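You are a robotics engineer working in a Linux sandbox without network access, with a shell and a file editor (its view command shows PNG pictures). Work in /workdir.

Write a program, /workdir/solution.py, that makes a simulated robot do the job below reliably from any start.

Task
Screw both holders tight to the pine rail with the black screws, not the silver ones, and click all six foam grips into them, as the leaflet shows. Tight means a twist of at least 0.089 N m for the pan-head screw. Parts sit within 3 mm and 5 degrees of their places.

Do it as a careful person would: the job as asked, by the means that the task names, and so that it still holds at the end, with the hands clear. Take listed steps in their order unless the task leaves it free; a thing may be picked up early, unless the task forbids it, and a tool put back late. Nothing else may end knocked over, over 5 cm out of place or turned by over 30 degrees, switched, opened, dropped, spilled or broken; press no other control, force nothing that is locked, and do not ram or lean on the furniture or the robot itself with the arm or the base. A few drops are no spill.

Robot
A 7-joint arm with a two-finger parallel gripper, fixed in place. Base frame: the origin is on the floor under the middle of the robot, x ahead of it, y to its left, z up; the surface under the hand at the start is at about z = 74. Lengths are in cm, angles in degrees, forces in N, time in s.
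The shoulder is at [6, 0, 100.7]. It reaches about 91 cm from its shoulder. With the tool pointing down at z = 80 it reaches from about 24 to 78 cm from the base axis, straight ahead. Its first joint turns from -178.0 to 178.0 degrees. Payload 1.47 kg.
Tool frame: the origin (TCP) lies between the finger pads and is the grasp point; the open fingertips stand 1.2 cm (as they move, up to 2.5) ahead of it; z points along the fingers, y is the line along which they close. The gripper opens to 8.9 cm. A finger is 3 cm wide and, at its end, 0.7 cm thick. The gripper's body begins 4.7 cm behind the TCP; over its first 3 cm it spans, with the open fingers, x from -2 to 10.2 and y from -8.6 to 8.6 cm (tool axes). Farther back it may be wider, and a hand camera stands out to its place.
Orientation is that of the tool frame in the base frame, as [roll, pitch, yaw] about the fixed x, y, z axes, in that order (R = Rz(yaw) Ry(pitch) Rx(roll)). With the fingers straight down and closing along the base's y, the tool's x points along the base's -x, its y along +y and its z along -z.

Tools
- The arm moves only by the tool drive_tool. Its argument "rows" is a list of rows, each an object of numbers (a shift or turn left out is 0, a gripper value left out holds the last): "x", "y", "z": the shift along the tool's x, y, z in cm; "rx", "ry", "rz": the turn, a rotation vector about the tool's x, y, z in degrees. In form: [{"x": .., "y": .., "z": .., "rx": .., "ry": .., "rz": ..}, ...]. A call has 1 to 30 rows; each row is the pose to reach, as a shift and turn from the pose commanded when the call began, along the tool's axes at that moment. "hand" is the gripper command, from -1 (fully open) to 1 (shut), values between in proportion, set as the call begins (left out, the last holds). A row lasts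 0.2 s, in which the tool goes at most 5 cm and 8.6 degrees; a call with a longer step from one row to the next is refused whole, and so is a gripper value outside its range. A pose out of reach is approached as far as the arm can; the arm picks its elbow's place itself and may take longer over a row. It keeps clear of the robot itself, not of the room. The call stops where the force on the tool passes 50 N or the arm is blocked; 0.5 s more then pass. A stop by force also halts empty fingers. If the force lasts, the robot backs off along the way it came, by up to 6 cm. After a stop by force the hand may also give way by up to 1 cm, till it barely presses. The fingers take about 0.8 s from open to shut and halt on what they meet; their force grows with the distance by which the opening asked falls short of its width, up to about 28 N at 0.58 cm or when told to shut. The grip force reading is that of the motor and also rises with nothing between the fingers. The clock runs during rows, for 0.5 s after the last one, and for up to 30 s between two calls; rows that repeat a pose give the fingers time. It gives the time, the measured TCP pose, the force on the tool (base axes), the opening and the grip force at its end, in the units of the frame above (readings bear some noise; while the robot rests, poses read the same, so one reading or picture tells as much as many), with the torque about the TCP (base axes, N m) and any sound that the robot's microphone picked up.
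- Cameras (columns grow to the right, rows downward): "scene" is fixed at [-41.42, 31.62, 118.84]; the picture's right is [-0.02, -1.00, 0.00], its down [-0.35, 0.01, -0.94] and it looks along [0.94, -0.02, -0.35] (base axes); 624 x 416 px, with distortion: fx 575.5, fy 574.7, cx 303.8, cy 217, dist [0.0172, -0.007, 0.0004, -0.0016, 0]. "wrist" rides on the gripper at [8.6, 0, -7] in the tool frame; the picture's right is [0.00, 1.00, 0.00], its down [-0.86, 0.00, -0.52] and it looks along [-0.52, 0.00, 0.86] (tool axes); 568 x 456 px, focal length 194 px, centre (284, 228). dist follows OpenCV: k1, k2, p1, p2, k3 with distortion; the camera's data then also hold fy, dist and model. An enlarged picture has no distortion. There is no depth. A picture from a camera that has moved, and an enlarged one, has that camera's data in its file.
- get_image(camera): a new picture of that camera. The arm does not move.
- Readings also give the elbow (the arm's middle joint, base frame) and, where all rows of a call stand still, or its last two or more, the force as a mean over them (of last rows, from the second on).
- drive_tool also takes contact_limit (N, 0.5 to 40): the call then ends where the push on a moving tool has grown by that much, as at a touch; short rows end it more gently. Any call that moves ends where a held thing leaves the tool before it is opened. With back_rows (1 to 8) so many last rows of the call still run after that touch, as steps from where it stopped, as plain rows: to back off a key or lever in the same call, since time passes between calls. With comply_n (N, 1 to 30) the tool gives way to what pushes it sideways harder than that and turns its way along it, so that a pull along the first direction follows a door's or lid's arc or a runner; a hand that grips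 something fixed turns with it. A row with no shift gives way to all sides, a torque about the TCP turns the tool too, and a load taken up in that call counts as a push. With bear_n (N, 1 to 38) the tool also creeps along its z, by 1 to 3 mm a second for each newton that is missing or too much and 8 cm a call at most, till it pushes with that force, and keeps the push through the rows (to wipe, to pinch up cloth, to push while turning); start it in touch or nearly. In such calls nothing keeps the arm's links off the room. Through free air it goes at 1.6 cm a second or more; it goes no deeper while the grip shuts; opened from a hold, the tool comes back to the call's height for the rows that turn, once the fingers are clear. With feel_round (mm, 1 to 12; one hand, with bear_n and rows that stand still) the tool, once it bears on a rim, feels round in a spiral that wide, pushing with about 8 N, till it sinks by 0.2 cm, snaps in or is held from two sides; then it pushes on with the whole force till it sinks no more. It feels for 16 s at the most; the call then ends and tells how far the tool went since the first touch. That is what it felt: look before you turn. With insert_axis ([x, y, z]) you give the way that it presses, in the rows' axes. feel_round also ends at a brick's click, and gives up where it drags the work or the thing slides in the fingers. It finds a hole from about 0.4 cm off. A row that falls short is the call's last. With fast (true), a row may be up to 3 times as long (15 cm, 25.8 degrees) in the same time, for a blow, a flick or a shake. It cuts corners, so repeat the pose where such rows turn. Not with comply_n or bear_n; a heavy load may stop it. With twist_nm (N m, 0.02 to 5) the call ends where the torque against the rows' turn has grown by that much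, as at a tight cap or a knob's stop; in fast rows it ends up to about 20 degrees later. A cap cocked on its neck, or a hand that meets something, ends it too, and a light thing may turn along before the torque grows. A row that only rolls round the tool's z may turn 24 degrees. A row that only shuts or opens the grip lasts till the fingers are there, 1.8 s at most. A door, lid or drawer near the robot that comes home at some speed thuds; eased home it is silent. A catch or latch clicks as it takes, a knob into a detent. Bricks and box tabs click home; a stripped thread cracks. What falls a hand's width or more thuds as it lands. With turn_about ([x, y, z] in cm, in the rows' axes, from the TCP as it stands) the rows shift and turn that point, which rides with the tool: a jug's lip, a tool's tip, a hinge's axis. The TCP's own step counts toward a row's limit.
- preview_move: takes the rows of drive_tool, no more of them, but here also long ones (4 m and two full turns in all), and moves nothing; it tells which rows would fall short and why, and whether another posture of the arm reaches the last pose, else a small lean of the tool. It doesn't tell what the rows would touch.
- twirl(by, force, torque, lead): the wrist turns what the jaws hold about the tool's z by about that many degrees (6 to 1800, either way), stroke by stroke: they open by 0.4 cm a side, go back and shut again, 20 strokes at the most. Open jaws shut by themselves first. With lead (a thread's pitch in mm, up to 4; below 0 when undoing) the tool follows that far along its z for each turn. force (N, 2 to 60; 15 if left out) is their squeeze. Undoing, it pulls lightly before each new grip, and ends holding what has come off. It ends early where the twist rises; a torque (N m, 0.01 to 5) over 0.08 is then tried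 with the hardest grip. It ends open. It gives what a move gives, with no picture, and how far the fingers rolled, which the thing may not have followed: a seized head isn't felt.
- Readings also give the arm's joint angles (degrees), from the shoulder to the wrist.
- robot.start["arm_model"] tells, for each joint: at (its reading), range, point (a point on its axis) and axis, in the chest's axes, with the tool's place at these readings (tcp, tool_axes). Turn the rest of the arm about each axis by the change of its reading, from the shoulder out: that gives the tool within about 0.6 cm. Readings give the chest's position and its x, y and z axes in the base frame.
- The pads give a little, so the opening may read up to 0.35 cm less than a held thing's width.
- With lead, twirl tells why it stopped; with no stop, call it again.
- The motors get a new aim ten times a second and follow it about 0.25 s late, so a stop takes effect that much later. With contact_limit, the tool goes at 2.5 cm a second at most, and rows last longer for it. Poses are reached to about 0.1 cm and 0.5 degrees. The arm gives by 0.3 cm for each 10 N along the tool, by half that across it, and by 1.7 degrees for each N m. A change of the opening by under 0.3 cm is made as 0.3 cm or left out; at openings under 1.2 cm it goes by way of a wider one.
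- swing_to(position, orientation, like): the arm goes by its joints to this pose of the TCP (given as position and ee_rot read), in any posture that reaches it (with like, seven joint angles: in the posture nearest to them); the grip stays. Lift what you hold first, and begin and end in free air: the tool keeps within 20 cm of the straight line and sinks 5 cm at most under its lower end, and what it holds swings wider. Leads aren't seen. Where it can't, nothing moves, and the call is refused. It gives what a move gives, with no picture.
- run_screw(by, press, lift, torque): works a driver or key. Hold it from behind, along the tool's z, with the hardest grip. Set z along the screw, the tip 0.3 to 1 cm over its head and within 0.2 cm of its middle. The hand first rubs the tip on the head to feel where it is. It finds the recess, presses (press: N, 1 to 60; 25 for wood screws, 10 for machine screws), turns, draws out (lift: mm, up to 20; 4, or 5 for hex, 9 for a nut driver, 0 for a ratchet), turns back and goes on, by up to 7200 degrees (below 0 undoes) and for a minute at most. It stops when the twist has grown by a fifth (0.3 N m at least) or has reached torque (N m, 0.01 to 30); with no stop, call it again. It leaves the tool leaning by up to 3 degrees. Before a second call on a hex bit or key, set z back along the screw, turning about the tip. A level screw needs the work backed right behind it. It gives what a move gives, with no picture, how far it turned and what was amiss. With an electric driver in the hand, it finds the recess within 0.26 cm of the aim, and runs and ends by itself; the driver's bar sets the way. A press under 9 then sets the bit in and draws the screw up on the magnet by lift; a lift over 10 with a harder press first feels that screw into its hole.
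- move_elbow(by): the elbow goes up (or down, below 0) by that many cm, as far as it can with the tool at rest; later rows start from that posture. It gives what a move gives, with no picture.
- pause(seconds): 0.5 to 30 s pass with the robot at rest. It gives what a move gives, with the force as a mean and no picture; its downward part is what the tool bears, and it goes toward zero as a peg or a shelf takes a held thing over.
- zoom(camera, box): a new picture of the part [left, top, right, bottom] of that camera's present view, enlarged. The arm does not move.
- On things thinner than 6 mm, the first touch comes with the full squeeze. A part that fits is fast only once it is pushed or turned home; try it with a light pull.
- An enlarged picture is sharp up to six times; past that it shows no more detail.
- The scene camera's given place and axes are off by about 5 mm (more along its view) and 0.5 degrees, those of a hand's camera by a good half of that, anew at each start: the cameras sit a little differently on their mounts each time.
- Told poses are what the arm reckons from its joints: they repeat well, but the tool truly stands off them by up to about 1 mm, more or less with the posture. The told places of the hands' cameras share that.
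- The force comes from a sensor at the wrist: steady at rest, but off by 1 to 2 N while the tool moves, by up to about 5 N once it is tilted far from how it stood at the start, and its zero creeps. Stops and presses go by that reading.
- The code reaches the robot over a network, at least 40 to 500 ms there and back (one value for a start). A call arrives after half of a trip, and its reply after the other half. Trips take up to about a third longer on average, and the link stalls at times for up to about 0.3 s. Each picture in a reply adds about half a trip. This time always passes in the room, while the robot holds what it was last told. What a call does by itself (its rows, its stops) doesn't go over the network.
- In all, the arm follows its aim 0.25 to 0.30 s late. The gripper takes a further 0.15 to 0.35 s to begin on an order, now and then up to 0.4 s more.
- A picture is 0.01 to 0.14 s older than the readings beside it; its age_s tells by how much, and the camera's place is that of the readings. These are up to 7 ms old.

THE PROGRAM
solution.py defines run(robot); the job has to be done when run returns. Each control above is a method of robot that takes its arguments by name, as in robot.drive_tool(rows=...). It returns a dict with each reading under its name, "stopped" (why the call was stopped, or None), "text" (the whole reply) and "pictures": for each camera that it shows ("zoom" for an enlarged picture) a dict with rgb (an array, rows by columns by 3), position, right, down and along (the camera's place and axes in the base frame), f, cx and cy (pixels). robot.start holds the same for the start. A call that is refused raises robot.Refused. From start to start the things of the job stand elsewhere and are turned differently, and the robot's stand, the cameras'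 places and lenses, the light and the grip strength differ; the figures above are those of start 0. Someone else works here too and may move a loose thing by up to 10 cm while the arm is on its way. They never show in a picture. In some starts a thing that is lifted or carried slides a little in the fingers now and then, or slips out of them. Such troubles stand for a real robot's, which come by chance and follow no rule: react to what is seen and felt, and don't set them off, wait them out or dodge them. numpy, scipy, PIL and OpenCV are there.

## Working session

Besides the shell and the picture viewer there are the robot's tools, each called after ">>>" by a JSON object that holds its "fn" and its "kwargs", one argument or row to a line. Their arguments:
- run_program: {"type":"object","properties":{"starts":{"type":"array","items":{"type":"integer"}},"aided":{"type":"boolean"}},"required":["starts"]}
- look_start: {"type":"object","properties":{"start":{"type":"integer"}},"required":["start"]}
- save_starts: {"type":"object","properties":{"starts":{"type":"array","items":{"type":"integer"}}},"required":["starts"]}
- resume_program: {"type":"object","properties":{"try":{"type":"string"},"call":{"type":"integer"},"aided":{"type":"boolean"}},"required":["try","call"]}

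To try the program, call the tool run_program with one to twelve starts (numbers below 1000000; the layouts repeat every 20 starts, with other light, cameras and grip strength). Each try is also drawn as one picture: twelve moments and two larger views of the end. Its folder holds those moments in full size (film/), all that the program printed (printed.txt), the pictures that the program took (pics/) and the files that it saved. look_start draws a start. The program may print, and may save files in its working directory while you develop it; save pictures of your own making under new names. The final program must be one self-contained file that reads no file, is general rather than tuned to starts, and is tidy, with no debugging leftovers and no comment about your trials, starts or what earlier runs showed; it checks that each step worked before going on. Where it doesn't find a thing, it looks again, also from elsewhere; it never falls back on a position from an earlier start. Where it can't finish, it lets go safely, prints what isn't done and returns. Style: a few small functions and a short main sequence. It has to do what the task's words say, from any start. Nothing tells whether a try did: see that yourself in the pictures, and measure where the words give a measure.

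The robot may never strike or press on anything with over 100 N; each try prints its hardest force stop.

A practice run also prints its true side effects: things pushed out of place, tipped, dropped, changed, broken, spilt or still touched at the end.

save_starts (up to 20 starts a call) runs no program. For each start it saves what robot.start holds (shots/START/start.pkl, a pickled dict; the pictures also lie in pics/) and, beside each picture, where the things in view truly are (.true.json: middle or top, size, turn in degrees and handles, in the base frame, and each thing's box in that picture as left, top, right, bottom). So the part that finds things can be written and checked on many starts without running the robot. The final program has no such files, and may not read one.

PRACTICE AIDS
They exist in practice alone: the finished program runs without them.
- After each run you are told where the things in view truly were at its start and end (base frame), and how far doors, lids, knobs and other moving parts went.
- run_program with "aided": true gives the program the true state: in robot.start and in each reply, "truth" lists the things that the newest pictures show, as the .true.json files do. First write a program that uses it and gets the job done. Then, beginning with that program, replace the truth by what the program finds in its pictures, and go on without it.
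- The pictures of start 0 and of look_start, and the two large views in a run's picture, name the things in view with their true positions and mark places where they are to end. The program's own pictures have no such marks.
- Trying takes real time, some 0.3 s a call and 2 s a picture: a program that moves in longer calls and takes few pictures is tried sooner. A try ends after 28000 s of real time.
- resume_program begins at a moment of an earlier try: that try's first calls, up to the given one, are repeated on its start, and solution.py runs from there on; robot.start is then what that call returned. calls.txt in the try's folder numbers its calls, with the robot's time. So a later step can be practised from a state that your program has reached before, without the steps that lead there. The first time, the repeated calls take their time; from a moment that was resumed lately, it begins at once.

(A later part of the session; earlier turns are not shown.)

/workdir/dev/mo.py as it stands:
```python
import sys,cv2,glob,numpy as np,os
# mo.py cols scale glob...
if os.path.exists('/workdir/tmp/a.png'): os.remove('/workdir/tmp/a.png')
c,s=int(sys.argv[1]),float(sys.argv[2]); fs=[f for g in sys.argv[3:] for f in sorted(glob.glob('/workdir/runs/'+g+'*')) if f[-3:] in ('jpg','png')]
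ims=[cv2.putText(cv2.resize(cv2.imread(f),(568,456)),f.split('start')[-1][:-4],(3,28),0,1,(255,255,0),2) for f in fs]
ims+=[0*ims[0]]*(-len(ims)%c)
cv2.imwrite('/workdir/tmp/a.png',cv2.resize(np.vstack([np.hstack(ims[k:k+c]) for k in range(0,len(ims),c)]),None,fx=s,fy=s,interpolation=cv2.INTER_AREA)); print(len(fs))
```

>>> {"fn": "run_program", "kwargs": {
  "starts": [53,54,55,56,57,58,59,60,61,62,63,64],
  "aided": true
}}

```text
start 53: the program ran to its end; ended at 4853 s after 2708 calls; force stops 0; side effects: none; picture: runs/094_start53/film.png
truly, at the start (base frame, cm): three-slot holder middle [26.0, 39.5, 77.0], turned 177.0 degrees; three-slot holder middle [41.1, 19.5, 77.0], turned 101.0 degrees; foam grip middle [9.6, 56.8, 75.3], turned 31.0 degrees; foam grip middle [33.7, 57.4, 75.3], turned -130.0 degrees; foam grip middle [29.4, 61.0, 75.3], turned -49.0 degrees; foam grip middle [37.5, 63.9, 75.3], turned 177.0 degrees; foam grip middle [54.7, 46.4, 75.3], turned -59.0 degrees; foam grip middle [26.3, 71.8, 75.3], turned -48.0 degrees; boxed screw middle [14.3, 46.5, 74.7], turned 85.0 degrees; boxed screw middle [11.4, 49.1, 74.7], turned -102.0 degrees; boxed screw middle [16.2, 48.4, 74.7], turned -147.0 degrees; screw carton middle [13.6, 48.6, 74.8], turned -41.0 degrees; boxed screw middle [13.1, 50.8, 74.7], turned -88.0 degrees
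truly, at the end (base frame, cm): three-slot holder middle [44.4, 43.2, 80.5], turned 135.0 degrees; three-slot holder middle [60.6, 27.0, 80.5], turned 135.0 degrees; foam grip middle [9.6, 56.8, 75.3], turned 31.0 degrees; foam grip middle [40.9, 46.8, 81.2], turned 133.0 degrees; foam grip middle [29.4, 61.0, 75.3], turned -49.0 degrees; foam grip middle [48.1, 39.5, 81.2], turned -45.0 degrees; foam grip middle [44.4, 43.2, 81.2], turned -45.0 degrees; foam grip middle [26.3, 71.8, 75.3], turned -48.0 degrees; pan-head screw middle [54.1, 33.5, 77.4], turned 41.0 degrees; pan-head screw middle [50.9, 36.6, 77.4], turned -87.0 degrees; rack top rail middle [52.5, 35.0, 75.9], turned -45.0 degrees; leaflet middle [73.0, 52.1, 87.3], turned -56.0 degrees; screw block middle [65.6, 0.8, 75.1], turned -45.0 degrees; boxed screw middle [16.2, 48.4, 74.7], turned -147.0 degrees; boxed screw middle [14.3, 46.5, 74.7], turned 85.0 degrees; electric cross screwdriver middle [86.2, 15.9, 89.9], turned -75.0 degrees
truly, parts that move: way bar (green end pushed in: it drives in; red: o slides from -5 (shut) to 5 (open) mm: 5 at the start, 5 to 5 on the way, 5 at the end; electric cross screwdriver shaft turns from 0 (shut) to 360 (open) degrees: 0 at the start, -8998.8 to 0 on the way, -8998.8 at the end
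Trouble: the screw is not in the fingers as it should be.
    242 STOPPED stopped in row 1: the held thing left the tool; the commanded pose is now the measured one
  !! not tight
Trouble: a foam grip has not clicked.
Not done: fit foam 0 5.2

start 54: the program ran to its end; ended at 1488 s after 883 calls; force stops 0; side effects: none; picture: runs/094_start54/film.png
truly, at the start (base frame, cm): three-slot holder middle [32.9, 24.7, 77.0], turned 112.0 degrees; three-slot holder middle [49.8, 7.4, 77.0], turned -52.0 degrees; foam grip middle [30.1, 44.6, 75.3], turned 104.0 degrees; foam grip middle [24.5, 60.6, 75.3], turned -23.0 degrees; foam grip middle [28.5, 52.9, 75.3], turned -117.0 degrees; foam grip middle [56.4, 51.6, 75.3], turned 129.0 degrees; foam grip middle [21.4, 55.7, 75.3], turned -37.0 degrees; foam grip middle [38.7, 53.1, 75.3], turned 86.0 degrees; pan-head screw middle [49.3, -0.1, 74.3], turned -171.0 degrees; pan-head screw middle [56.2, -10.1, 74.3], turned 178.0 degrees; rack top rail middle [56.1, 24.5, 75.9], turned -45.0 degrees; boxed screw middle [19.7, 37.8, 74.7], turned -147.0 degrees; boxed screw middle [17.8, 35.9, 74.7], turned 85.0 degrees; screw carton middle [17.2, 38.0, 74.8], turned -41.0 degrees; boxed screw middle [16.6, 40.2, 74.7], turned -88.0 degrees; boxed screw middle [15.0, 38.5, 74.7], turned -102.0 degrees
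truly, at the end (base frame, cm): three-slot holder middle [47.7, 32.7, 80.5], turned 135.0 degrees; three-slot holder middle [64.0, 16.4, 80.5], turned -45.0 degrees; foam grip middle [44.1, 36.4, 81.2], turned 135.0 degrees; foam grip middle [67.7, 12.7, 81.2], turned 135.0 degrees; foam grip middle [60.4, 20.1, 81.2], turned -45.0 degrees; foam grip middle [47.7, 32.7, 81.2], turned 135.0 degrees; foam grip middle [64.0, 16.4, 81.2], turned 135.0 degrees; foam grip middle [51.4, 29.0, 81.2], turned -46.0 degrees; pan-head screw middle [54.4, 26.1, 77.4], turned -89.0 degrees; pan-head screw middle [57.5, 23.0, 77.4], turned 102.0 degrees; pan-head screw middle [70.7, 9.8, 77.4], turned -91.0 degrees; rack top rail middle [55.9, 24.5, 75.9], turned -45.0 degrees; screw block middle [69.2, -9.8, 75.1], turned -45.0 degrees; leaflet middle [80.6, 39.1, 87.3], turned -44.0 degrees; electric cross screwdriver middle [88.1, 3.5, 89.9], turned -78.0 degrees; boxed screw middle [19.7, 37.8, 74.7], turned -147.0 degrees
truly, parts that move: way bar (green end pushed in: it drives in; red: o slides from -5 (shut) to 5 (open) mm: 5 at the start, 5 to 5 on the way, 5 at the end; electric cross screwdriver shaft turns from 0 (shut) to 360 (open) degrees: 0 at the start, -8983.6 to 0 on the way, -8983.6 at the end
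Trouble: the screw is not in the fingers as it should be.

start 55: the program ran to its end; ended at 1398 s after 778 calls; force stops 0; side effects: none; picture: runs/094_start55/film.png
truly, at the start (base frame, cm): three-slot holder middle [36.9, 33.7, 77.0], turned 117.0 degrees; three-slot holder middle [50.8, 13.6, 77.0], turned -53.0 degrees; foam grip middle [26.7, 53.8, 75.3], turned 101.0 degrees; foam grip middle [16.3, 50.0, 75.3], turned -160.0 degrees; foam grip middle [51.7, 59.7, 75.3], turned 142.0 degrees; foam grip middle [35.0, 21.7, 75.3], turned 151.0 degrees; foam grip middle [39.7, 56.5, 75.3], turned 87.0 degrees; foam grip middle [58.1, 45.9, 75.3], turned 72.0 degrees; pan-head screw middle [58.7, -1.6, 74.3], turned 117.0 degrees; pan-head screw middle [63.8, -9.6, 74.3], turned -124.0 degrees; boxed screw middle [21.4, 39.4, 74.7], turned 85.0 degrees; boxed screw middle [23.3, 41.4, 74.7], turned -147.0 degrees; boxed screw middle [18.5, 42.0, 74.7], turned -102.0 degrees; screw carton middle [20.7, 41.5, 74.8], turned -41.0 degrees; boxed screw middle [20.2, 43.7, 74.7], turned -88.0 degrees
truly, at the end (base frame, cm): three-slot holder middle [51.4, 36.2, 80.5], turned 135.0 degrees; three-slot holder middle [67.6, 20.0, 80.5], turned -45.0 degrees; foam grip middle [67.6, 20.0, 81.2], turned 135.0 degrees; foam grip middle [71.3, 16.3, 81.2], turned 135.0 degrees; foam grip middle [55.1, 32.5, 81.2], turned 136.0 degrees; foam grip middle [51.4, 36.2, 81.2], turned 135.0 degrees; foam grip middle [63.9, 23.6, 81.2], turned 135.0 degrees; foam grip middle [47.7, 39.9, 81.2], turned 135.0 degrees; pan-head screw middle [44.8, 42.7, 77.4], turned 87.0 degrees; pan-head screw middle [61.1, 26.5, 77.4], turned 134.0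 degrees; pan-head screw middle [74.2, 13.3, 77.4], turned -126.0 degrees; pan-head screw middle [57.9, 29.6, 77.4], turned -116.0 degrees; rack top rail middle [59.5, 28.0, 75.9], turned -45.0 degrees; electric cross screwdriver middle [80.1, -0.9, 89.9], turned -31.0 degrees; way bar (green end pushed in: it drives in; red: o middle [79.9, -1.3, 84.8], slid to 0.5 (shut -0.5, open 0.5); electric cross screwdriver shaft middle [80.2, -0.9, 79.5], turned to -8928.4 degrees (shut 0.0, open 360.0)
truly, parts that move: way bar (green end pushed in: it drives in; red: o slides from -5 (shut) to 5 (open) mm: 5 at the start, 5 to 5 on the way, 5 at the end; electric cross screwdriver shaft turns from 0 (shut) to 360 (open) degrees: 0 at the start, -8928.4 to 0 on the way, -8928.4 at the end

start 56: the program ran to its end; ended at 1992 s after 1244 calls; force stops 0; side effects: none; picture: runs/094_start56/film.png
truly, at the start (base frame, cm): three-slot holder middle [40.9, 15.6, 77.0], turned 0.0 degrees; three-slot holder middle [54.6, -0.4, 77.0], turned 160.0 degrees; foam grip middle [35.7, 28.6, 75.3], turned 13.0 degrees; foam grip middle [36.8, 59.0, 75.3], turned -72.0 degrees; foam grip middle [38.0, 49.3, 75.3], turned 11.0 degrees; foam grip middle [45.0, 52.2, 75.3], turned 22.0 degrees; foam grip middle [55.3, 46.2, 75.3], turned -53.0 degrees; foam grip middle [18.6, 50.7, 75.3], turned 53.0 degrees; pan-head screw middle [69.6, -2.7, 74.3], turned -18.0 degrees; pan-head screw middle [64.0, -12.2, 74.3], turned -39.0 degrees; boxed screw middle [20.2, 36.6, 74.7], turned -88.0 degrees; boxed screw middle [23.3, 34.3, 74.7], turned -147.0 degrees; boxed screw middle [18.5, 34.9, 74.7], turned -102.0 degrees; screw carton middle [20.7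, 34.4, 74.8], turned -41.0 degrees; boxed screw middle [21.4, 32.4, 74.7], turned 85.0 degrees; folded teal t-shirt middle [2.5, 62.9, 77.1], turned -44.0 degrees
truly, at the end (base frame, cm): three-slot holder middle [51.6, 29.0, 80.5], turned -45.0 degrees; three-slot holder middle [67.8, 12.8, 80.5], turned 135.0 degrees; foam grip middle [47.9, 32.7, 81.2], turned 135.0 degrees; foam grip middle [67.8, 12.8, 81.2], turned 135.0 degrees; foam grip middle [64.2, 16.5, 81.2], turned 135.0 degrees; foam grip middle [55.3, 25.4, 81.2], turned -45.0 degrees; foam grip middle [51.6, 29.0, 81.2], turned -45.0 degrees; foam grip middle [71.5, 9.1, 81.2], turned 135.0 degrees; pan-head screw middle [74.4, 6.2, 77.4], turned -143.0 degrees; pan-head screw middle [45.0, 35.6, 77.4], turned 80.0 degrees; pan-head screw middle [61.2, 19.4, 77.4], turned 101.0 degrees; pan-head screw middle [58.1, 22.5, 77.4], turned -119.0 degrees; rack top rail middle [59.7, 20.9, 75.9], turned -45.0 degrees; leaflet middle [79.9, 30.9, 87.3], turned -49.0 degrees; screw block middle [69.5, -14.0, 75.1], turned -81.0 degrees; boxed screw middle [23.3, 34.3, 74.7], turned -147.0 degrees
truly, parts that move: way bar (green end pushed in: it drives in; red: o slides from -5 (shut) to 5 (open) mm: 5 at the start, -5 to 5 on the way, 5 at the end; electric cross screwdriver shaft turns from 0 (shut) to 360 (open) degrees: 0 at the start, -9074.2 to 0 on the way, -9074.2 at the end
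Trouble: the bit sticks.
Trouble: the screwdriver does not sink into its place.
    599 heard: thud, click
    599 STOPPED stopped in row 5: the held thing left the tool; the commanded pose is now the measured one
Trouble: stopped in row 5: the held thing left the tool; the commanded pose is now the measured one.
    748 heard: thud
    748 STOPPED stopped in row 8: the held thing left the tool; the commanded pose is now the measured one
Trouble: stopped in row 8: the held thing left the tool; the commanded pose is now the measured one.

start 57: the program ran to its end; ended at 1552 s after 845 calls; force stops 0; side effects: none; picture: runs/094_start57/film.png
truly, at the start (base frame, cm): three-slot holder middle [36.3, -19.9, 77.0], turned 0.0 degrees; three-slot holder middle [15.0, -39.3, 77.0], turned -115.0 degrees; foam grip middle [52.2, -13.8, 75.3], turned 99.0 degrees; foam grip middle [71.9, -18.2, 75.3], turned -14.0 degrees; foam grip middle [63.6, -11.6, 75.3], turned -158.0 degrees; foam grip middle [69.8, -31.7, 75.3], turned 135.0 degrees; foam grip middle [61.4, -32.9, 75.3], turned 89.0 degrees; foam grip middle [73.2, -27.2, 75.3], turned 167.0 degrees; pan-head screw middle [15.5, -51.1, 74.3], turned 92.0 degrees; rack top rail middle [35.1, -45.5, 75.9], turned -135.0 degrees; leaflet middle [59.1, -60.3, 87.3], turned -126.0 degrees
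truly, at the end (base frame, cm): three-slot holder middle [43.2, -37.2, 80.5], turned 45.0 degrees; three-slot holder middle [27.0, -53.5, 80.5], turned -135.0 degrees; foam grip middle [43.2, -37.2, 81.2], turned -134.0 degrees; foam grip middle [23.3, -57.1, 81.2], turned -135.0 degrees; foam grip middle [27.0, -53.5, 81.2], turned -135.0 degrees; foam grip middle [39.5, -40.9, 81.2], turned -135.0 degrees; foam grip middle [46.9, -33.6, 81.2], turned 45.0 degrees; foam grip middle [30.6, -49.8, 81.2], turned -135.0 degrees; pan-head screw middle [33.6, -46.9, 77.4], turned 41.0 degrees; pan-head screw middle [36.7, -43.8, 77.4], turned 150.0 degrees; pan-head screw middle [20.4, -60.1, 77.4], turned 165.0 degrees; rack top rail middle [35.1, -45.4, 75.9], turned -135.0 degrees; screw block middle [0.8, -58.5, 75.1], turned -135.0 degrees; leaflet middle [59.1, -60.3, 87.3], turned -126.0 degrees; boxed screw middle [48.4, -9.2, 74.7], turned 123.0 degrees; boxed screw middle [46.5, -7.2, 74.7], turned -5.0 degrees
truly, parts that move: way bar (green end pushed in: it drives in; red: o slides from -5 (shut) to 5 (open) mm: 5 at the start, 5 to 5 on the way, 5 at the end; electric cross screwdriver shaft turns from 0 (shut) to 360 (open) degrees: 0 at the start, -8997.4 to 0 on the way, -8997.4 at the end

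start 58: the program ran to its end; ended at 2414 s after 1189 calls; force stops 0; side effects: none; picture: runs/094_start58/film.png
truly, at the start (base frame, cm): three-slot holder middle [18.8, 69.6, 77.0], turned -138.0 degrees; three-slot holder middle [43.8, 22.0, 77.0], turned -78.0 degrees; foam grip middle [30.4, 63.3, 75.3], turned 69.0 degrees; foam grip middle [22.1, 57.5, 75.3], turned 175.0 degrees; foam grip middle [36.9, 72.1, 75.3], turned 129.0 degrees; foam grip middle [52.6, 64.8, 75.3], turned -57.0 degrees; foam grip middle [31.6, 39.5, 75.3], turned -24.0 degrees; foam grip middle [22.9, 42.8, 75.3], turned -65.0 degrees; rack top rail middle [52.5, 35.1, 75.9], turned -45.0 degrees; electric cross screwdriver middle [78.4, 6.9, 89.9], turned -46.0 degrees; leaflet middle [75.1, 40.9, 87.3], turned -51.0 degrees; way bar (green end pushed in: it drives in; red: o middle [78.0, 6.6, 84.8], slid to 0.5 (shut -0.5, open 0.5)
truly, at the end (base frame, cm): three-slot holder middle [60.6, 27.1, 80.5], turned 135.0 degrees; three-slot holder middle [44.4, 43.3, 80.5], turned -45.0 degrees; foam grip middle [56.9, 30.7, 81.2], turned -44.0 degrees; foam grip middle [60.6, 27.1, 81.2], turned -45.0 degrees; foam grip middle [64.2, 23.4, 81.2], turned 135.0 degrees; foam grip middle [48.1, 39.7, 81.2], turned -45.0 degrees; foam grip middle [40.7, 47.0, 81.2], turned 135.0 degrees; foam grip middle [44.4, 43.3, 81.2], turned -45.0 degrees; pan-head screw middle [50.9, 36.7, 77.4], turned -119.0 degrees; pan-head screw middle [54.0, 33.6, 77.4], turned 134.0 degrees; pan-head screw middle [67.1, 20.4, 77.4], turned -131.0 degrees; rack top rail middle [52.5, 35.2, 75.9], turned -45.0 degrees; leaflet middle [75.1, 40.9, 87.3], turned -51.0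 degrees; electric cross screwdriver middle [78.3, 6.8, 89.9], turned -44.0 degrees; screw block middle [65.6, 0.8, 75.1], turned -45.0 degrees; way bar (green end pushed in: it drives in; red: o middle [78.0, 6.5, 84.8], slid to 0.5 (shut -0.5, open 0.5)
truly, parts that move: way bar (green end pushed in: it drives in; red: o slides from -5 (shut) to 5 (open) mm: 5 at the start, 5 to 5 on the way, 5 at the end; electric cross screwdriver shaft turns from 0 (shut) to 360 (open) degrees: 0 at the start, -9023.1 to 0 on the way, -9023.1 at the end
Trouble: the holder does not sink into its place.

start 59: the program ran to its end; ended at 1622 s after 870 calls; force stops 0; side effects: none; picture: runs/094_start59/film.png
truly, at the start (base frame, cm): three-slot holder middle [44.6, 11.7, 77.0], turned -142.0 degrees; three-slot holder middle [53.8, 0.4, 77.0], turned 96.0 degrees; foam grip middle [22.8, 46.1, 75.3], turned -123.0 degrees; foam grip middle [49.0, 49.2, 75.3], turned -56.0 degrees; foam grip middle [31.6, 22.7, 75.3], turned 65.0 degrees; foam grip middle [22.9, 59.7, 75.3], turned -177.0 degrees; foam grip middle [57.9, 39.0, 75.3], turned 121.0 degrees; foam grip middle [29.1, 35.8, 75.3], turned -59.0 degrees; pan-head screw middle [75.4, -3.9, 74.3], turned 159.0 degrees; boxed screw middle [19.7, 37.8, 74.7], turned -147.0 degrees; boxed screw middle [17.8, 35.9, 74.7], turned 85.0 degrees; screw carton middle [17.2, 38.0, 74.8], turned -41.0 degrees; boxed screw middle [16.6, 40.2, 74.7], turned -88.0 degrees; boxed screw middle [15.0, 38.5, 74.7], turned -102.0 degrees; rack top rail middle [56.1, 24.5, 75.9], turned -45.0 degrees
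truly, at the end (base frame, cm): three-slot holder middle [47.9, 32.6, 80.5], turned -45.0 degrees; three-slot holder middle [64.2, 16.4, 80.5], turned 135.0 degrees; foam grip middle [64.2, 16.4, 81.2], turned 135.0 degrees; foam grip middle [44.2, 36.3, 81.2], turned 134.0 degrees; foam grip middle [51.5, 29.0, 81.2], turned 135.0 degrees; foam grip middle [67.8, 12.7, 81.2], turned 135.0 degrees; foam grip middle [47.9, 32.6, 81.2], turned 135.0 degrees; foam grip middle [60.5, 20.0, 81.2], turned -45.0 degrees; pan-head screw middle [57.6, 22.9, 77.4], turned 96.0 degrees; pan-head screw middle [70.7, 9.8, 77.4], turned -126.0 degrees; pan-head screw middle [54.4, 26.1, 77.4], turned -180.0 degrees; rack top rail middle [56.0, 24.5, 75.9], turned -45.0 degrees; electric cross screwdriver middle [84.9, 0.1, 89.9], turned -33.0 degrees; leaflet middle [76.9, 41.1, 87.3], turned -43.0 degrees; screw block middle [69.2, -9.8, 75.1], turned -45.0 degrees; way bar (green end pushed in: it drives in; red: o middle [84.6, -0.4, 84.8], slid to 0.5 (shut -0.5, open 0.5)
truly, parts that move: way bar (green end pushed in: it drives in; red: o slides from -5 (shut) to 5 (open) mm: 5 at the start, 5 to 5 on the way, 5 at the end; electric cross screwdriver shaft turns from 0 (shut) to 360 (open) degrees: 0 at the start, -8930.9 to 0 on the way, -8930.9 at the end
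Trouble: a screw has been moved.

start 60: the program ran to its end; ended at 1900 s after 1136 calls; force stops 0; side effects: none; picture: runs/094_start60/film.png
truly, at the start (base frame, cm): three-slot holder middle [35.6, 22.0, 77.0], turned -33.0 degrees; three-slot holder middle [53.5, 1.1, 77.0], turned -88.0 degrees; foam grip middle [34.1, 44.5, 75.3], turned 52.0 degrees; foam grip middle [30.5, 54.1, 75.3], turned -176.0 degrees; foam grip middle [20.9, 54.9, 75.3], turned 51.0 degrees; foam grip middle [57.0, 49.4, 75.3], turned -62.0 degrees; foam grip middle [48.2, 50.4, 75.3], turned 104.0 degrees; foam grip middle [37.4, 50.3, 75.3], turned 106.0 degrees; pan-head screw middle [76.5, -9.3, 74.3], turned -127.0 degrees; pan-head screw middle [72.6, -2.2, 74.3], turned -126.0 degrees; pan-head screw middle [72.2, -6.0, 74.3], turned 178.0 degrees; pan-head screw middle [61.9, -6.8, 74.3], turned -173.0 degrees; rack top rail middle [59.6, 21.0, 75.9], turned -45.0 degrees; screw block middle [72.7, -13.3, 75.1], turned -45.0 degrees
truly, at the end (base frame, cm): three-slot holder middle [51.4, 29.1, 80.5], turned -45.0 degrees; three-slot holder middle [67.7, 12.8, 80.5], turned -45.0 degrees; foam grip middle [55.1, 25.5, 81.2], turned -45.0 degrees; foam grip middle [67.7, 12.8, 81.2], turned 136.0 degrees; foam grip middle [71.3, 9.2, 81.2], turned 135.0 degrees; foam grip middle [51.3, 29.2, 81.3], turned -43.0 degrees; foam grip middle [47.7, 32.8, 81.2], turned 135.0 degrees; foam grip middle [64.0, 16.6, 81.2], turned 137.0 degrees; pan-head screw middle [74.2, 6.2, 77.4], turned -115.0 degrees; pan-head screw middle [61.1, 19.4, 77.4], turned 126.0 degrees; pan-head screw middle [58.0, 22.5, 77.4], turned 94.0 degrees; rack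 top rail middle [59.5, 21.0, 75.9], turned -45.0 degrees; screw block middle [72.7, -13.3, 75.1], turned -45.0 degrees; leaflet middle [81.9, 37.1, 87.3], turned -36.0 degrees; electric cross screwdriver middle [88.8, -6.1, 89.9], turned -16.0 degrees; boxed screw middle [23.3, 34.3, 74.7], turned -147.0 degrees
truly, parts that move: way bar (green end pushed in: it drives in; red: o slides from -5 (shut) to 5 (open) mm: 5 at the start, 5 to 5 on the way, 5 at the end; electric cross screwdriver shaft turns from 0 (shut) to 360 (open) degrees: 0 at the start, -9010.1 to 0 on the way, -9010.1 at the end
    97 STOPPED stopped in row 14: the held thing left the tool; the commanded pose is now the measured one
Trouble: stopped in row 14: the held thing left the tool; the commanded pose is now the measured one.
    226 STOPPED stopped in row 16: the held thing left the tool; the commanded pose is now the measured one
Trouble: stopped in row 16: the held thing left the tool; the commanded pose is now the measured one.
    335 STOPPED stopped in row 24: the held thing left the tool; the commanded pose is now the measured one
Trouble: stopped in row 24: the held thing left the tool; the commanded pose is now the measured one.
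    1032 heard: thud
    1032 STOPPED stopped in row 4: the held thing left the tool; the commanded pose is now the measured one
Trouble: stopped in row 4: the held thing left the tool; the commanded pose is now the measured one.

start 61: the program ran to its end; ended at 1726 s after 901 calls; force stops 0; side effects: none; picture: runs/094_start61/film.png
truly, at the start (base frame, cm): three-slot holder middle [26.2, 31.8, 77.0], turned -53.0 degrees; three-slot holder middle [39.4, 31.9, 77.0], turned 129.0 degrees; foam grip middle [11.0, 62.4, 75.3], turned 130.0 degrees; foam grip middle [31.0, 66.1, 75.3], turned 146.0 degrees; foam grip middle [51.7, 49.0, 75.3], turned 110.0 degrees; foam grip middle [37.4, 60.7, 75.3], turned -138.0 degrees; foam grip middle [25.5, 71.4, 75.3], turned -171.0 degrees; foam grip middle [23.8, 61.9, 75.3], turned 165.0 degrees; pan-head screw middle [54.4, 7.6, 74.4], turned -102.0 degrees; pan-head screw middle [53.5, 17.7, 74.3], turned -113.0 degrees; pan-head screw middle [56.3, 1.8, 74.3], turned -150.0 degrees; pan-head screw middle [58.7, 15.5, 74.3], turned -96.0 degrees; boxed screw middle [11.4, 49.1, 74.7], turned -102.0 degrees; boxed screw middle [14.3, 46.5, 74.7], turned 85.0 degrees; boxed screw middle [13.1, 50.8, 74.7], turned -88.0 degrees; screw carton middle [13.6, 48.6, 74.8], turned -41.0 degrees
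truly, at the end (base frame, cm): three-slot holder middle [60.5, 27.0, 80.5], turned -45.0 degrees; three-slot holder middle [44.4, 43.3, 80.5], turned 135.0 degrees; foam grip middle [64.2, 23.3, 81.2], turned 135.0 degrees; foam grip middle [48.0, 39.6, 81.2], turned -45.0 degrees; foam grip middle [40.7, 47.0, 81.2], turned 135.0 degrees; foam grip middle [44.4, 43.3, 81.2], turned -45.0 degrees; foam grip middle [60.5, 27.0, 81.2], turned -45.0 degrees; foam grip middle [56.9, 30.7, 81.2], turned -46.0 degrees; pan-head screw middle [54.0, 33.6, 77.4], turned 138.0 degrees; pan-head screw middle [67.1, 20.4, 77.4], turned -98.0 degrees; pan-head screw middle [50.9, 36.7, 77.4], turned -125.0 degrees; rack top rail middle [52.5, 35.1, 75.9], turned -45.0 degrees; leaflet middle [68.9, 52.8, 87.3], turned -44.0 degrees; electric cross screwdriver middle [82.5, 22.4, 89.9], turned -11.0 degrees; way bar (green end pushed in: it drives in; red: o middle [82.5, 22.0, 84.8], slid to 0.5 (shut -0.5, open 0.5); screw block middle [65.6, 0.8, 75.1], turned -45.0 degrees
truly, parts that move: way bar (green end pushed in: it drives in; red: o slides from -5 (shut) to 5 (open) mm: 5 at the start, 5 to 5 on the way, 5 at the end; electric cross screwdriver shaft turns from 0 (shut) to 360 (open) degrees: 0 at the start, -8901.6 to 0 on the way, -8901.6 at the end

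start 62: the program ran to its end; ended at 1878 s after 1042 calls; force stops 0; side effects: none; picture: runs/094_start62/film.png
truly, at the start (base frame, cm): three-slot holder middle [19.1, 37.3, 77.0], turned -141.0 degrees; three-slot holder middle [54.2, -6.0, 77.0], turned 148.0 degrees; foam grip middle [36.4, 57.6, 75.3], turned 141.0 degrees; foam grip middle [14.8, 73.1, 75.3], turned -152.0 degrees; foam grip middle [21.0, 55.1, 75.3], turned -117.0 degrees; foam grip middle [28.9, 58.7, 75.3], turned 142.0 degrees; foam grip middle [5.3, 52.5, 75.3], turned 41.0 degrees; foam grip middle [12.4, 61.5, 75.3], turned 0.0 degrees; pan-head screw middle [52.8, 10.9, 74.3], turned -112.0 degrees; pan-head screw middle [72.0, 5.4, 74.4], turned 115.0 degrees; boxed screw middle [7.9, 45.5, 74.7], turned -102.0 degrees; boxed screw middle [9.5, 47.3, 74.7], turned -88.0 degrees; screw carton middle [10.1, 45.0, 74.8], turned -41.0 degrees; boxed screw middle [10.8, 43.0, 74.7], turned 85.0 degrees; boxed screw middle [12.7, 44.9, 74.7], turned -147.0 degrees; folded teal t-shirt middle [-8.1, 73.5, 77.1], turned -44.0 degrees
truly, at the end (base frame, cm): three-slot holder middle [40.8, 39.6, 80.5], turned 135.0 degrees; three-slot holder middle [57.0, 23.3, 80.5], turned 135.0 degrees; foam grip middle [37.1, 43.3, 81.2], turned -45.0 degrees; foam grip middle [60.7, 19.7, 81.2], turned -45.0 degrees; foam grip middle [44.5, 35.9, 81.2], turned -45.0 degrees; foam grip middle [40.8, 39.6, 81.2], turned -46.0 degrees; foam grip middle [57.0, 23.3, 81.2], turned -45.0 degrees; foam grip middle [53.4, 27.0, 81.2], turned -45.0 degrees; pan-head screw middle [63.6, 16.8, 77.4], turned -75.0 degrees; pan-head screw middle [47.4, 33.1, 77.4], turned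 -90.0 degrees; pan-head screw middle [50.5, 30.0, 77.4], turned -102.0 degrees; rack top rail middle [48.9, 31.5, 75.9], turned -45.0 degrees; screw block middle [62.1, -2.7, 75.1], turned -45.0 degrees; electric cross screwdriver middle [80.4, 11.7, 89.9], turned -24.0 degrees; leaflet middle [68.4, 51.2, 87.3], turned -50.0 degrees; boxed screw middle [12.7, 44.9, 74.7], turned -147.0 degrees
truly, parts that move: way bar (green end pushed in: it drives in; red: o slides from -5 (shut) to 5 (open) mm: 5 at the start, 5 to 5 on the way, 5 at the end; electric cross screwdriver shaft turns from 0 (shut) to 360 (open) degrees: 0 at the start, -8984.5 to 0 on the way, -8984.5 at the end
Trouble: the holder is not in the fingers as it should be.
Trouble: a screw has been moved.
    708 STOPPED stopped in row 3: the held thing left the tool; the commanded pose is now the measured one
Trouble: stopped in row 3: the held thing left the tool; the commanded pose is now the measured one.

start 63: the program ran to its end; ended at 1979 s after 1002 calls; force stops 0; side effects: none; picture: runs/094_start63/film.png
truly, at the start (base frame, cm): three-slot holder middle [25.5, 46.1, 77.0], turned -40.0 degrees; three-slot holder middle [40.5, 24.8, 77.0], turned -50.0 degrees; foam grip middle [21.5, 63.9, 75.3], turned -144.0 degrees; foam grip middle [14.2, 68.7, 75.3], turned 173.0 degrees; foam grip middle [45.9, 63.1, 75.3], turned 40.0 degrees; foam grip middle [44.4, 70.5, 75.3], turned -167.0 degrees; foam grip middle [18.2, 42.0, 75.3], turned -41.0 degrees; foam grip middle [25.1, 36.4, 75.3], turned 52.0 degrees; pan-head screw middle [61.1, -3.5, 74.3], turned -72.0 degrees; pan-head screw middle [33.9, 20.3, 74.3], turned -174.0 degrees; boxed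 screw middle [7.2, 53.6, 74.7], turned 85.0 degrees; boxed screw middle [4.4, 56.2, 74.7], turned -102.0 degrees; screw carton middle [6.6, 55.6, 74.8], turned -41.0 degrees; boxed screw middle [9.1, 55.5, 74.7], turned -147.0 degrees; boxed screw middle [6.0, 57.9, 74.7], turned -88.0 degrees
truly, at the end (base frame, cm): three-slot holder middle [37.2, 50.3, 80.5], turned -45.0 degrees; three-slot holder middle [53.5, 34.1, 80.5], turned -45.0 degrees; foam grip middle [53.5, 34.1, 81.2], turned -45.0 degrees; foam grip middle [57.2, 30.4, 81.2], turned -45.0 degrees; foam grip middle [33.5, 54.0, 81.2], turned 135.0 degrees; foam grip middle [49.8, 37.8, 81.2], turned -45.0 degrees; foam grip middle [40.8, 46.6, 81.2], turned -46.0 degrees; foam grip middle [37.1, 50.4, 81.2], turned 137.0 degrees; pan-head screw middle [60.0, 27.5, 77.4], turned -68.0 degrees; pan-head screw middle [46.9, 40.7, 77.4], turned 137.0 degrees; pan-head screw middle [30.6, 56.9, 77.4], turned 112.0 degrees; pan-head screw middle [43.8, 43.8, 77.4], turned -88.0 degrees; rack top rail middle [45.3, 42.2, 75.9], turned -45.0 degrees; electric cross screwdriver middle [74.3, 23.1, 89.9], turned -20.0 degrees; leaflet middle [70.2, 52.4, 87.3], turned -44.0 degrees; way bar (green end pushed in: it drives in; red: o middle [74.3, 22.5, 84.8], slid to 0.5 (shut -0.5, open 0.5)
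truly, parts that move: way bar (green end pushed in: it drives in; red: o slides from -5 (shut) to 5 (open) mm: 5 at the start, 5 to 5 on the way, 5 at the end; electric cross screwdriver shaft turns from 0 (shut) to 360 (open) degrees: 0 at the start, -25906.1 to 0 on the way, -25906.1 at the end
  !! not tight
Trouble: the screwdriver does not sink into its place.

start 64: the program ran to its end; ended at 1407 s after 811 calls; force stops 0; side effects: none; picture: runs/094_start64/film.png
truly, at the start (base frame, cm): three-slot holder middle [45.2, 50.8, 77.0], turned -39.0 degrees; three-slot holder middle [56.0, 12.1, 77.0], turned 134.0 degrees; foam grip middle [13.8, 38.1, 75.3], turned 145.0 degrees; foam grip middle [15.1, 56.2, 75.3], turned 1.0 degrees; foam grip middle [21.0, 73.1, 75.3], turned -23.0 degrees; foam grip middle [35.8, 67.3, 75.3], turned 158.0 degrees; foam grip middle [3.4, 67.4, 75.3], turned 122.0 degrees; foam grip middle [16.1, 45.0, 75.3], turned -165.0 degrees; pan-head screw middle [43.9, 14.3, 74.3], turned 154.0 degrees; pan-head screw middle [40.0, 11.6, 74.3], turned -97.0 degrees; boxed screw middle [4.4, 49.1, 74.7], turned -102.0 degrees; boxed screw middle [7.2, 46.5, 74.7], turned 85.0 degrees; screw carton middle [6.6, 48.6, 74.8], turned -41.0 degrees; boxed screw middle [6.0, 50.8, 74.7], turned -88.0 degrees; boxed screw middle [9.1, 48.4, 74.7], turned -147.0 degrees
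truly, at the end (base frame, cm): three-slot holder middle [37.2, 43.3, 80.5], turned -45.0 degrees; three-slot holder middle [53.5, 27.0, 80.5], turned 135.0 degrees; foam grip middle [37.2, 43.3, 81.2], turned 135.0 degrees; foam grip middle [49.8, 30.7, 81.2], turned -45.0 degrees; foam grip middle [53.5, 27.0, 81.2], turned -45.0 degrees; foam grip middle [40.9, 39.6, 81.2], turned 135.0 degrees; foam grip middle [57.2, 23.4, 81.2], turned -45.0 degrees; foam grip middle [33.5, 47.0, 81.2], turned 135.0 degrees; pan-head screw middle [46.9, 33.6, 77.4], turned 94.0 degrees; pan-head screw middle [43.8, 36.7, 77.4], turned -119.0 degrees; pan-head screw middle [60.1, 20.4, 77.4], turned -93.0 degrees; rack top rail middle [45.4, 35.1, 75.9], turned -45.0 degrees; screw block middle [58.5, 0.8, 75.1], turned -45.0 degrees; electric cross screwdriver middle [78.2, 22.5, 89.9], turned -69.0 degrees; leaflet middle [64.5, 56.6, 87.3], turned -41.0 degrees; boxed screw middle [9.1, 48.4, 74.7], turned -147.0 degrees
truly, parts that move: way bar (green end pushed in: it drives in; red: o slides from -5 (shut) to 5 (open) mm: 5 at the start, 5 to 5 on the way, 5 at the end; electric cross screwdriver shaft turns from 0 (shut) to 360 (open) degrees: 0 at the start, -8986 to 0 on the way, -8986 at the end
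Trouble: a holder has been moved.
```

```bash
cd /workdir; F="^  ease\|^  scores\|travel off"; grep -v "$F" runs/094_start53/log.txt | cut -c1-110 | awk '/STAGE fit_foam 0 0.0/{f=1} f' | head -75
```

```text
STAGE fit_foam 0 0.0 call 727 time 1334.3 cpu 29
  fit 733 foam g 2 0.9 [-0.04  0.03 -0.02] [ 0. -0.  0.] err [0.01 0.05 0.04] tilt 90 yaw 42
  notch [ 0.    0.   -0.06  0.09]
  take foam grip -1.6 0 2.8 4.4 [ 0. -0. -1.]
  fit 736 foam g 1 0.73 [ 0.01 -0.01 -0.01] [-0.  0.  0.] err [0.01 0.04 0.03] tilt 90 yaw 42
  lowered 0.02
  fit 755 foam g 2 0.81 [ 0.32 -0.06  0.05] [-0. -0.  0.] err [-0.01  0.03  0.04] tilt 90 yaw 0
  notch [ 0.73 -0.05 -0.08  0.13]
  fit 760 foam g 1 0.97 [ 0.   -0.    0.06] [-0.  0. -0.] err [-0.07  0.04  0.04] tilt 90 yaw 0
  lowered 0.01
  fit 769 holder 1 0.84 [-0. -0.  0.] [0. 0. 0.] err [-0.01  0.   -0.  ] tilt 0 yaw 0
  home 0 [0.01 0.  ] -0.22
  entry [ 0.01  0.   -0.22] 2.28 7.5
  top -0.09
  pressing 0 0.0 [0.31 0.1  0.89] [ 0.08 -0.07 -0.01]
  pressing 1 -0.03 [-0.41 -0.34  4.61] [ 0.09 -0.05 -0.02]
    784 heard: snap, pop
  pressing 2 -0.13 [-2.87 -2.38  8.77] [-0.01 -0.01 -0.01]
  foam err [-0.04  0.01  0.1 ] tilt 0 yaw 0
  top -0.23
  pressing 0 0.0 [-0.19  0.2   0.69] [ 0.08 -0.14 -0.02]
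  pressing 1 0.0 [-0.17 -1.65  4.93] [ 0.01 -0.11  0.  ]
  pressing 2 -0.01 [-2.07 -1.71  9.23] [-0.01 -0.01 -0.04]
  pressing 3 -0.01 [-2.5  -3.51 13.61] [-0.07  0.06 -0.01]
  pressing 4 0.0 [-1.55 -1.63 16.75] [-0.11  0.11 -0.04]
  pressing 5 -0.01 [-3.23 -3.17 21.34] [-0.21  0.22 -0.03]
  pressing 6 0.0 [-0.74 -1.28 24.15] [-0.19  0.19 -0.02]
  pressing 7 0.0 [-2.52 -2.95 28.79] [-0.27  0.27 -0.02]
  pressing 8 0.0 [-1.92 -1.35 32.07] [-0.25  0.29 -0.04]
  pressing 9 0.0 [-2.37 -3.03 36.34] [-0.35  0.36 -0.01]
  foam err [0.03 0.08 0.1 ] tilt 0 yaw 0
  top -0.22
  pressing 0 0.0 [-0.09  0.5   0.59] [ 0.03 -0.1  -0.01]
  pressing 1 0.0 [-0.17 -1.01  5.  ] [-0.01 -0.07  0.01]
  pressing 2 -0.01 [-1.99 -1.01  9.33] [-0.04  0.01 -0.02]
  pressing 3 -0.01 [-2.54 -2.92 13.79] [-0.14  0.05  0.  ]
  pressing 4 -0.01 [-1.65 -1.01 16.93] [-0.16  0.09 -0.02]
  pressing 5 -0.01 [-2.12 -2.72 21.29] [-0.23  0.15  0.  ]
  pressing 6 -0.01 [-2.44 -2.61 25.19] [-0.27  0.21 -0.01]
  pressing 7 -0.01 [-2.79 -2.42 29.09] [-0.32  0.27 -0.02]
  pressing 8 -0.01 [-0.92 -0.88 32.12] [-0.31  0.25 -0.02]
  pressing 9 -0.01 [-2.53 -2.44 36.69] [-0.41  0.36 -0.01]
  foam err [0.03 0.08 0.1 ] tilt 0 yaw 0
  top -0.21
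  pressing 0 0.0 [-0.09  0.    0.39] [ 0.09 -0.09 -0.01]
  pressing 1 0.0 [-1.89 -1.56  5.1 ] [ 0.04 -0.06 -0.01]
  pressing 2 -0.01 [-2.52 -1.5   9.1 ] [-0.03 -0.01 -0.02]
  pressing 3 0.0 [-1.64 -1.34 12.93] [-0.13  0.08  0.  ]
  pressing 4 0.0 [-3.22 -2.93 17.6 ] [-0.17  0.18 -0.01]
  pressing 5 0.0 [-2.05 -2.65 21.16] [-0.23  0.18  0.  ]
  pressing 6 0.0 [-2.42 -2.45 24.99] [-0.26  0.24  0.  ]
  pressing 7 0.01 [-2.15 -1.04 28.12] [-0.27  0.25 -0.03]
  pressing 8 0.01 [-2.65 -2.74 32.49] [-0.34  0.31 -0.01]
  pressing 9 0.01 [-3.28 -2.82 36.31] [-0.39  0.35 -0.01]
  foam err [0.03 0.08 0.1 ] tilt 0 yaw 0
Trouble: a foam grip has not clicked.
survey 864 leafle 0,17; screwd 37,10; holder ; foam g -44,7 -34,2 -45,-15; screw ;
survey 897 leafle 0,17; screwd 37,10; holder ; foam g -34,2 -44,7 -45,-15; screw ;
survey 937 leafle 0,17; screwd 37,10; holder ; foam g -44,7 -34,2 -45,-15; screw ;
  top -0.22
  pressing 0 0.0 [0.39 0.22 0.56] [ 0.04 -0.08 -0.01]
  pressing 1 0.0 [-1.33 -1.46  5.36] [-0.01  0.   -0.01]
  pressing 2 0.0 [-1.88 -1.55  9.4 ] [-0.06  0.06 -0.02]
  pressing 3 0.0 [-0.91 -1.46 13.02] [-0.09  0.06 -0.01]
  pressing 4 -0.01 [-2.61 -3.07 17.64] [-0.17  0.16 -0.01]
  pressing 5 0.0 [-3.03 -2.97 21.52] [-0.18  0.2  -0.02]
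  pressing 6 0.01 [-0.92 -1.25 24.32] [-0.2   0.2  -0.02]
  pressing 7 0.0 [-2.54 -2.79 28.92] [-0.27  0.28 -0.02]
  pressing 8 0.01 [-2.31 -1.47 32.12] [-0.27  0.31 -0.03]
  pressing 9 0.01 [-2.79 -3.22 36.46] [-0.34  0.36 -0.02]
  foam err [0.03 0.08 0.1 ] tilt 0 yaw 0
  top -0.21
  pressing 0 0.0 [ 0.59 -0.28  0.96] [ 0.11 -0.09 -0.01]
  pressing 1 0.0 [-1.16 -1.76  5.65] [ 0.05 -0.01 -0.02]
  pressing 2 -0.01 [-1.79 -1.86  9.64] [-0.01  0.06 -0.02]
```

```bash
cd /workdir && grep -h "heard" runs/*/log.txt runs/*/printed.txt | sed 's/.*heard/heard/' | sort | uniq -c | sort -rn | head -20; grep -n "heard.*pop" runs/*/log.txt runs/*/printed.txt | head -30
```

```text
    391 heard: snap
    293 heard: click
     42 heard: thud
      8 heard: pop
      3 heard: thud, click
      1 heard: snap, pop
      1 heard: snap [(array([11.45, -0.1 ,  7.08]), [2.6, 2.8, 4.2], 135.0, 0)]
      1 heard: click, click
      1 heard: click'] 
runs/053_start7/log.txt:222:    723 heard: pop
runs/072_start27/log.txt:243:    676 heard: pop
runs/094_start53/log.txt:308:    784 heard: snap, pop
runs/094_start60/log.txt:269:    807 heard: pop
runs/094_start60/log.txt:289:    857 heard: pop
runs/094_start60/log.txt:323:    939 heard: pop
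runs/094_start60/log.txt:329:    944 heard: pop
runs/094_start63/log.txt:303:    733 heard: pop
runs/094_start63/log.txt:309:    738 heard: pop
```

```bash
cd /workdir && sed -n '258,275p;281,295p;315,336p' runs/094_start60/log.txt | cut -c1-110; echo ====; sed -n 295,316p runs/094_start63/log.txt | cut -c1-110; awk '$1>=770 && $1<=787' runs/094_start53/trace.txt | cut -c1-130
```

```text
  lowered -0.0
  fit 789 holder 1 0.95 [-0.    0.02  0.  ] [0. 0. 0.] err [-0.  0. -0.] tilt 0 yaw -0
  home 0 [-0.03  0.02] -0.17
  entry [-0.03  0.02 -0.17] 2.22 7.1
  top -0.1
  pressing 0 0.0 [ 0.09 -0.02  0.27] [ 0.02  0.07 -0.03]
  pressing 1 0.0 [-1.96 -1.21  5.3 ] [-0.07  0.16 -0.02]
  pressing 2 -0.01 [-2.59 -1.08  9.46] [-0.11  0.22 -0.04]
  pressing 3 -0.02 [-1.94 -1.37 13.35] [-0.15  0.22 -0.01]
    806 heard: snap
  pressing 4 -0.04 [-4.01 -2.68 18.29] [-0.22  0.33 -0.02]
    807 heard: pop
  foam err [0.14 0.   0.1 ] tilt 0 yaw 2
  top -0.1
  pressing 0 0.0 [-0.11 -0.12  0.07] [ 0.01  0.08 -0.04]
  pressing 1 -0.01 [-2.25 -1.55  5.11] [-0.02  0.08 -0.04]
  pressing 2 -0.02 [-2.95 -1.41  9.39] [-0.06  0.19 -0.05]
    813 heard: snap
  take foam grip -1.6 0 2.8 4.4 [ 0.  0. -1.]
  fit 824 foam g 1 0.89 [-0.01  0.    0.05] [-0.  0.  0.] err [-0.02 -0.09  0.04] tilt 90 yaw -83
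  lowered -0.0
  fit 843 foam g 2 0.85 [ 0.26 -0.09  0.01] [ 0. -0.  0.] err [ 0.02 -0.06  0.03] tilt 90 yaw -0
  notch [ 0.48 -0.02 -0.03  0.11]
  fit 846 foam g 1 0.92 [-0.    0.02  0.03] [-0. -0. -0.] err [-0.02 -0.08  0.03] tilt 90 yaw -0
  lowered -0.02
  fit 855 holder 1 0.8 [-0. -0.  0.] [0. 0. 0.] err [-0.01  0.   -0.  ] tilt 0 yaw -0
    857 heard: pop
  home 0 [-0.04 -0.04] -0.24
  entry [-0.04 -0.04 -0.24] 2.26 6.9
  top -0.1
  pressing 0 0.0 [-0.05  0.04  0.92] [ 0.01  0.05 -0.04]
  pressing 1 -0.03 [-1.76 -0.87  5.2 ] [-0.05  0.13 -0.07]
    870 heard: snap
  pressing 3 -0.04 [-3.87 -1.16 13.36] [ 0.01  0.14 -0.03]
  pressing 4 -0.06 [-2.52 -0.81 15.11] [-0.01  0.12 -0.03]
  pressing 5 -0.09 [-3.58 -0.44 19.06] [-0.01  0.18 -0.04]
  pressing 6 -0.11 [-4.39 -1.49 23.15] [ 0.    0.19 -0.01]
  pressing 7 -0.14 [-1.68 -0.14 25.92] [-0.01  0.17 -0.02]
  pressing 8 -0.2 [-2.15 -1.02 28.41] [-0.03  0.15  0.02]
    938 heard: snap
  pressing 9 -0.21 [-4.62 -1.74 33.06] [-0.07  0.25  0.03]
    939 heard: pop
  foam err [ 0.05 -0.12  0.1 ] tilt 1 yaw 2
  top -0.1
  pressing 0 0.0 [-0.49  0.03  0.71] [ 0.    0.06 -0.03]
    943 heard: snap
  pressing 1 -0.01 [-2.74 -0.66  5.02] [ 0.03  0.07 -0.03]
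    944 heard: pop
  foam err [ 0.05 -0.12  0.1 ] tilt 1 yaw 2
  top -0.1
  pressing 0 0.0 [-0.29  0.13  0.81] [-0.01  0.09 -0.03]
  pressing 1 -0.01 [-2.52 -0.54  4.91] [ 0.    0.07 -0.04]
  pressing 2 -0.01 [-1.64 -0.34  8.06] [-0.05  0.11 -0.04]
    950 heard: snap
  pressing 3 -0.02 [-4.09 -1.03 12.59] [-0.07  0.2  -0.04]
====
  pressing 3 -0.03 [-0.9  -1.97 12.84] [-0.02  0.07  0.03]
  pressing 4 -0.05 [-1.42 -2.12 16.61] [-0.03  0.11  0.01]
  pressing 5 -0.09 [-2.51 -3.67 19.77] [-0.02  0.07  0.03]
  pressing 6 -0.12 [-1.95 -3.66 23.51] [-0.04  0.09  0.06]
  pressing 7 -0.15 [-1.87 -2.04 26.6 ] [-0.02  0.09  0.04]
  pressing 8 -0.18 [-1.3  -2.85 29.17] [-0.08  0.11  0.06]
    732 heard: snap
  pressing 9 -0.2 [-1.75 -2.79 33.07] [-0.15  0.18  0.06]
    733 heard: pop
  foam err [ 0.14 -0.08  0.08] tilt 1 yaw 2
  top -0.13
  pressing 0 0.0 [ 0.22 -0.19  0.03] [ 0.1  -0.01 -0.01]
    737 heard: snap
  pressing 1 -0.01 [-1.32 -2.48  4.7 ] [ 0.08 -0.03 -0.03]
    738 heard: pop
  foam err [ 0.14 -0.08  0.08] tilt 1 yaw 2
  top -0.16
  pressing 0 0.0 [ 0.02 -0.39  0.63] [ 0.09  0.   -0.02]
  pressing 1 0.0 [-1.24 -2.33  5.  ] [ 0.05  0.   -0.02]
  pressing 2 -0.01 [-1.79 -2.28  8.89] [ 0.    0.07 -0.03]
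    744 heard: snap
  pressing 3 -0.01 [-2.27 -2.3  12.82] [-0.06  0.16 -0.04]
770 drive 1418.2 n3 h c p[49.15, 38.56, 88.48] F[-0.7, -0.8, -0.7] w2.28 f7.2 
771 drive 1419.8 n4 h c2.5 p[49.18, 38.54, 87.16] F[-0.9, -0.3, -0.8] w2.28 f7.6 
772 drive 1422.4 n9 h c2.5 p[49.15, 38.55, 86.48] F[-0.8, -0.6, -0.8] w2.28 f7.5 
773 drive 1424.2 n5 h0.458 c p[49.16, 38.55, 86.5] F[-0.7, -0.7, -0.7] w2.28 f7.0 
774 drive 1426.5 n5 h0.143 c p[49.16, 38.55, 86.5] F[-0.8, -0.6, -0.7] w3.84 f0.0 
775 drive 1428.3 n5 h c p[49.16, 38.51, 91.07] F[-0.6, -0.6, -0.7] w3.84 f0.0 
776 drive 1430.7 n5 h1.0 c p[49.15, 38.53, 91.06] F[-0.4, -0.6, -0.8] w0.0 f20.1 
777 drive 1434.9 n17 h c p[48.16, 39.56, 89.85] F[-0.9, -0.3, -0.7] w0.0 f19.4 
778 swing 1436.3 n0 h c p[48.17, 39.54, 89.9] F[-0.7, -0.8, -0.9] w0.0 f20.0 
779 pause 1437.5 n0 h c p[48.16, 39.54, 89.86] F[-0.7, -0.7, -0.9] w0.0 f20.3 
780 drive 1438.9 n3 h c p[48.16, 39.54, 89.86] F[-0.8, -0.8, -0.8] w0.0 f19.8 
781 drive 1441.5 n9 h c4 p[48.17, 39.54, 86.4] F[-0.7, -0.7, -0.7] w0.0 f20.1 
782 drive 1444.5 n17 h c4 p[48.19, 39.61, 85.81] F[-0.4, -0.7, 0.1] w0.0 f20.5 stopped in row 11: the force on the tool changed b
783 drive 1447.5 n11 h c p[48.21, 39.61, 85.78] F[-1.1, -1.2, 3.8] w0.0 f22.6 
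784 drive 1450.5 n11 h c p[48.21, 39.56, 85.68] F[-3.6, -3.2, 8.0] w0.0 f22.0 
785 drive 1452.4 n6 h c p[48.13, 39.48, 89.42] F[-0.7, -0.5, -0.8] w0.0 f20.1 
787 drive 1455.2 n8 h c4 p[48.17, 39.55, 86.33] F[-1.0, -0.2, -0.5] w0.0 f20.8 
```

```bash
cd /workdir && ls runs/094_start53/foam* | head -8; python dev/mo.py 3 1 $(ls runs/094_start53/foam*.jpg | head -4 | tail -3 | sed 's/runs.//; s/.jpg//')
```

```text
runs/094_start53/foam0669.jpg
runs/094_start53/foam0726.jpg
runs/094_start53/foam0785.jpg
runs/094_start53/foam0798.jpg
runs/094_start53/foam0811.jpg
runs/094_start53/foam0824.jpg
runs/094_start53/foam0955.jpg
runs/094_start53/foam0968.jpg
3
```

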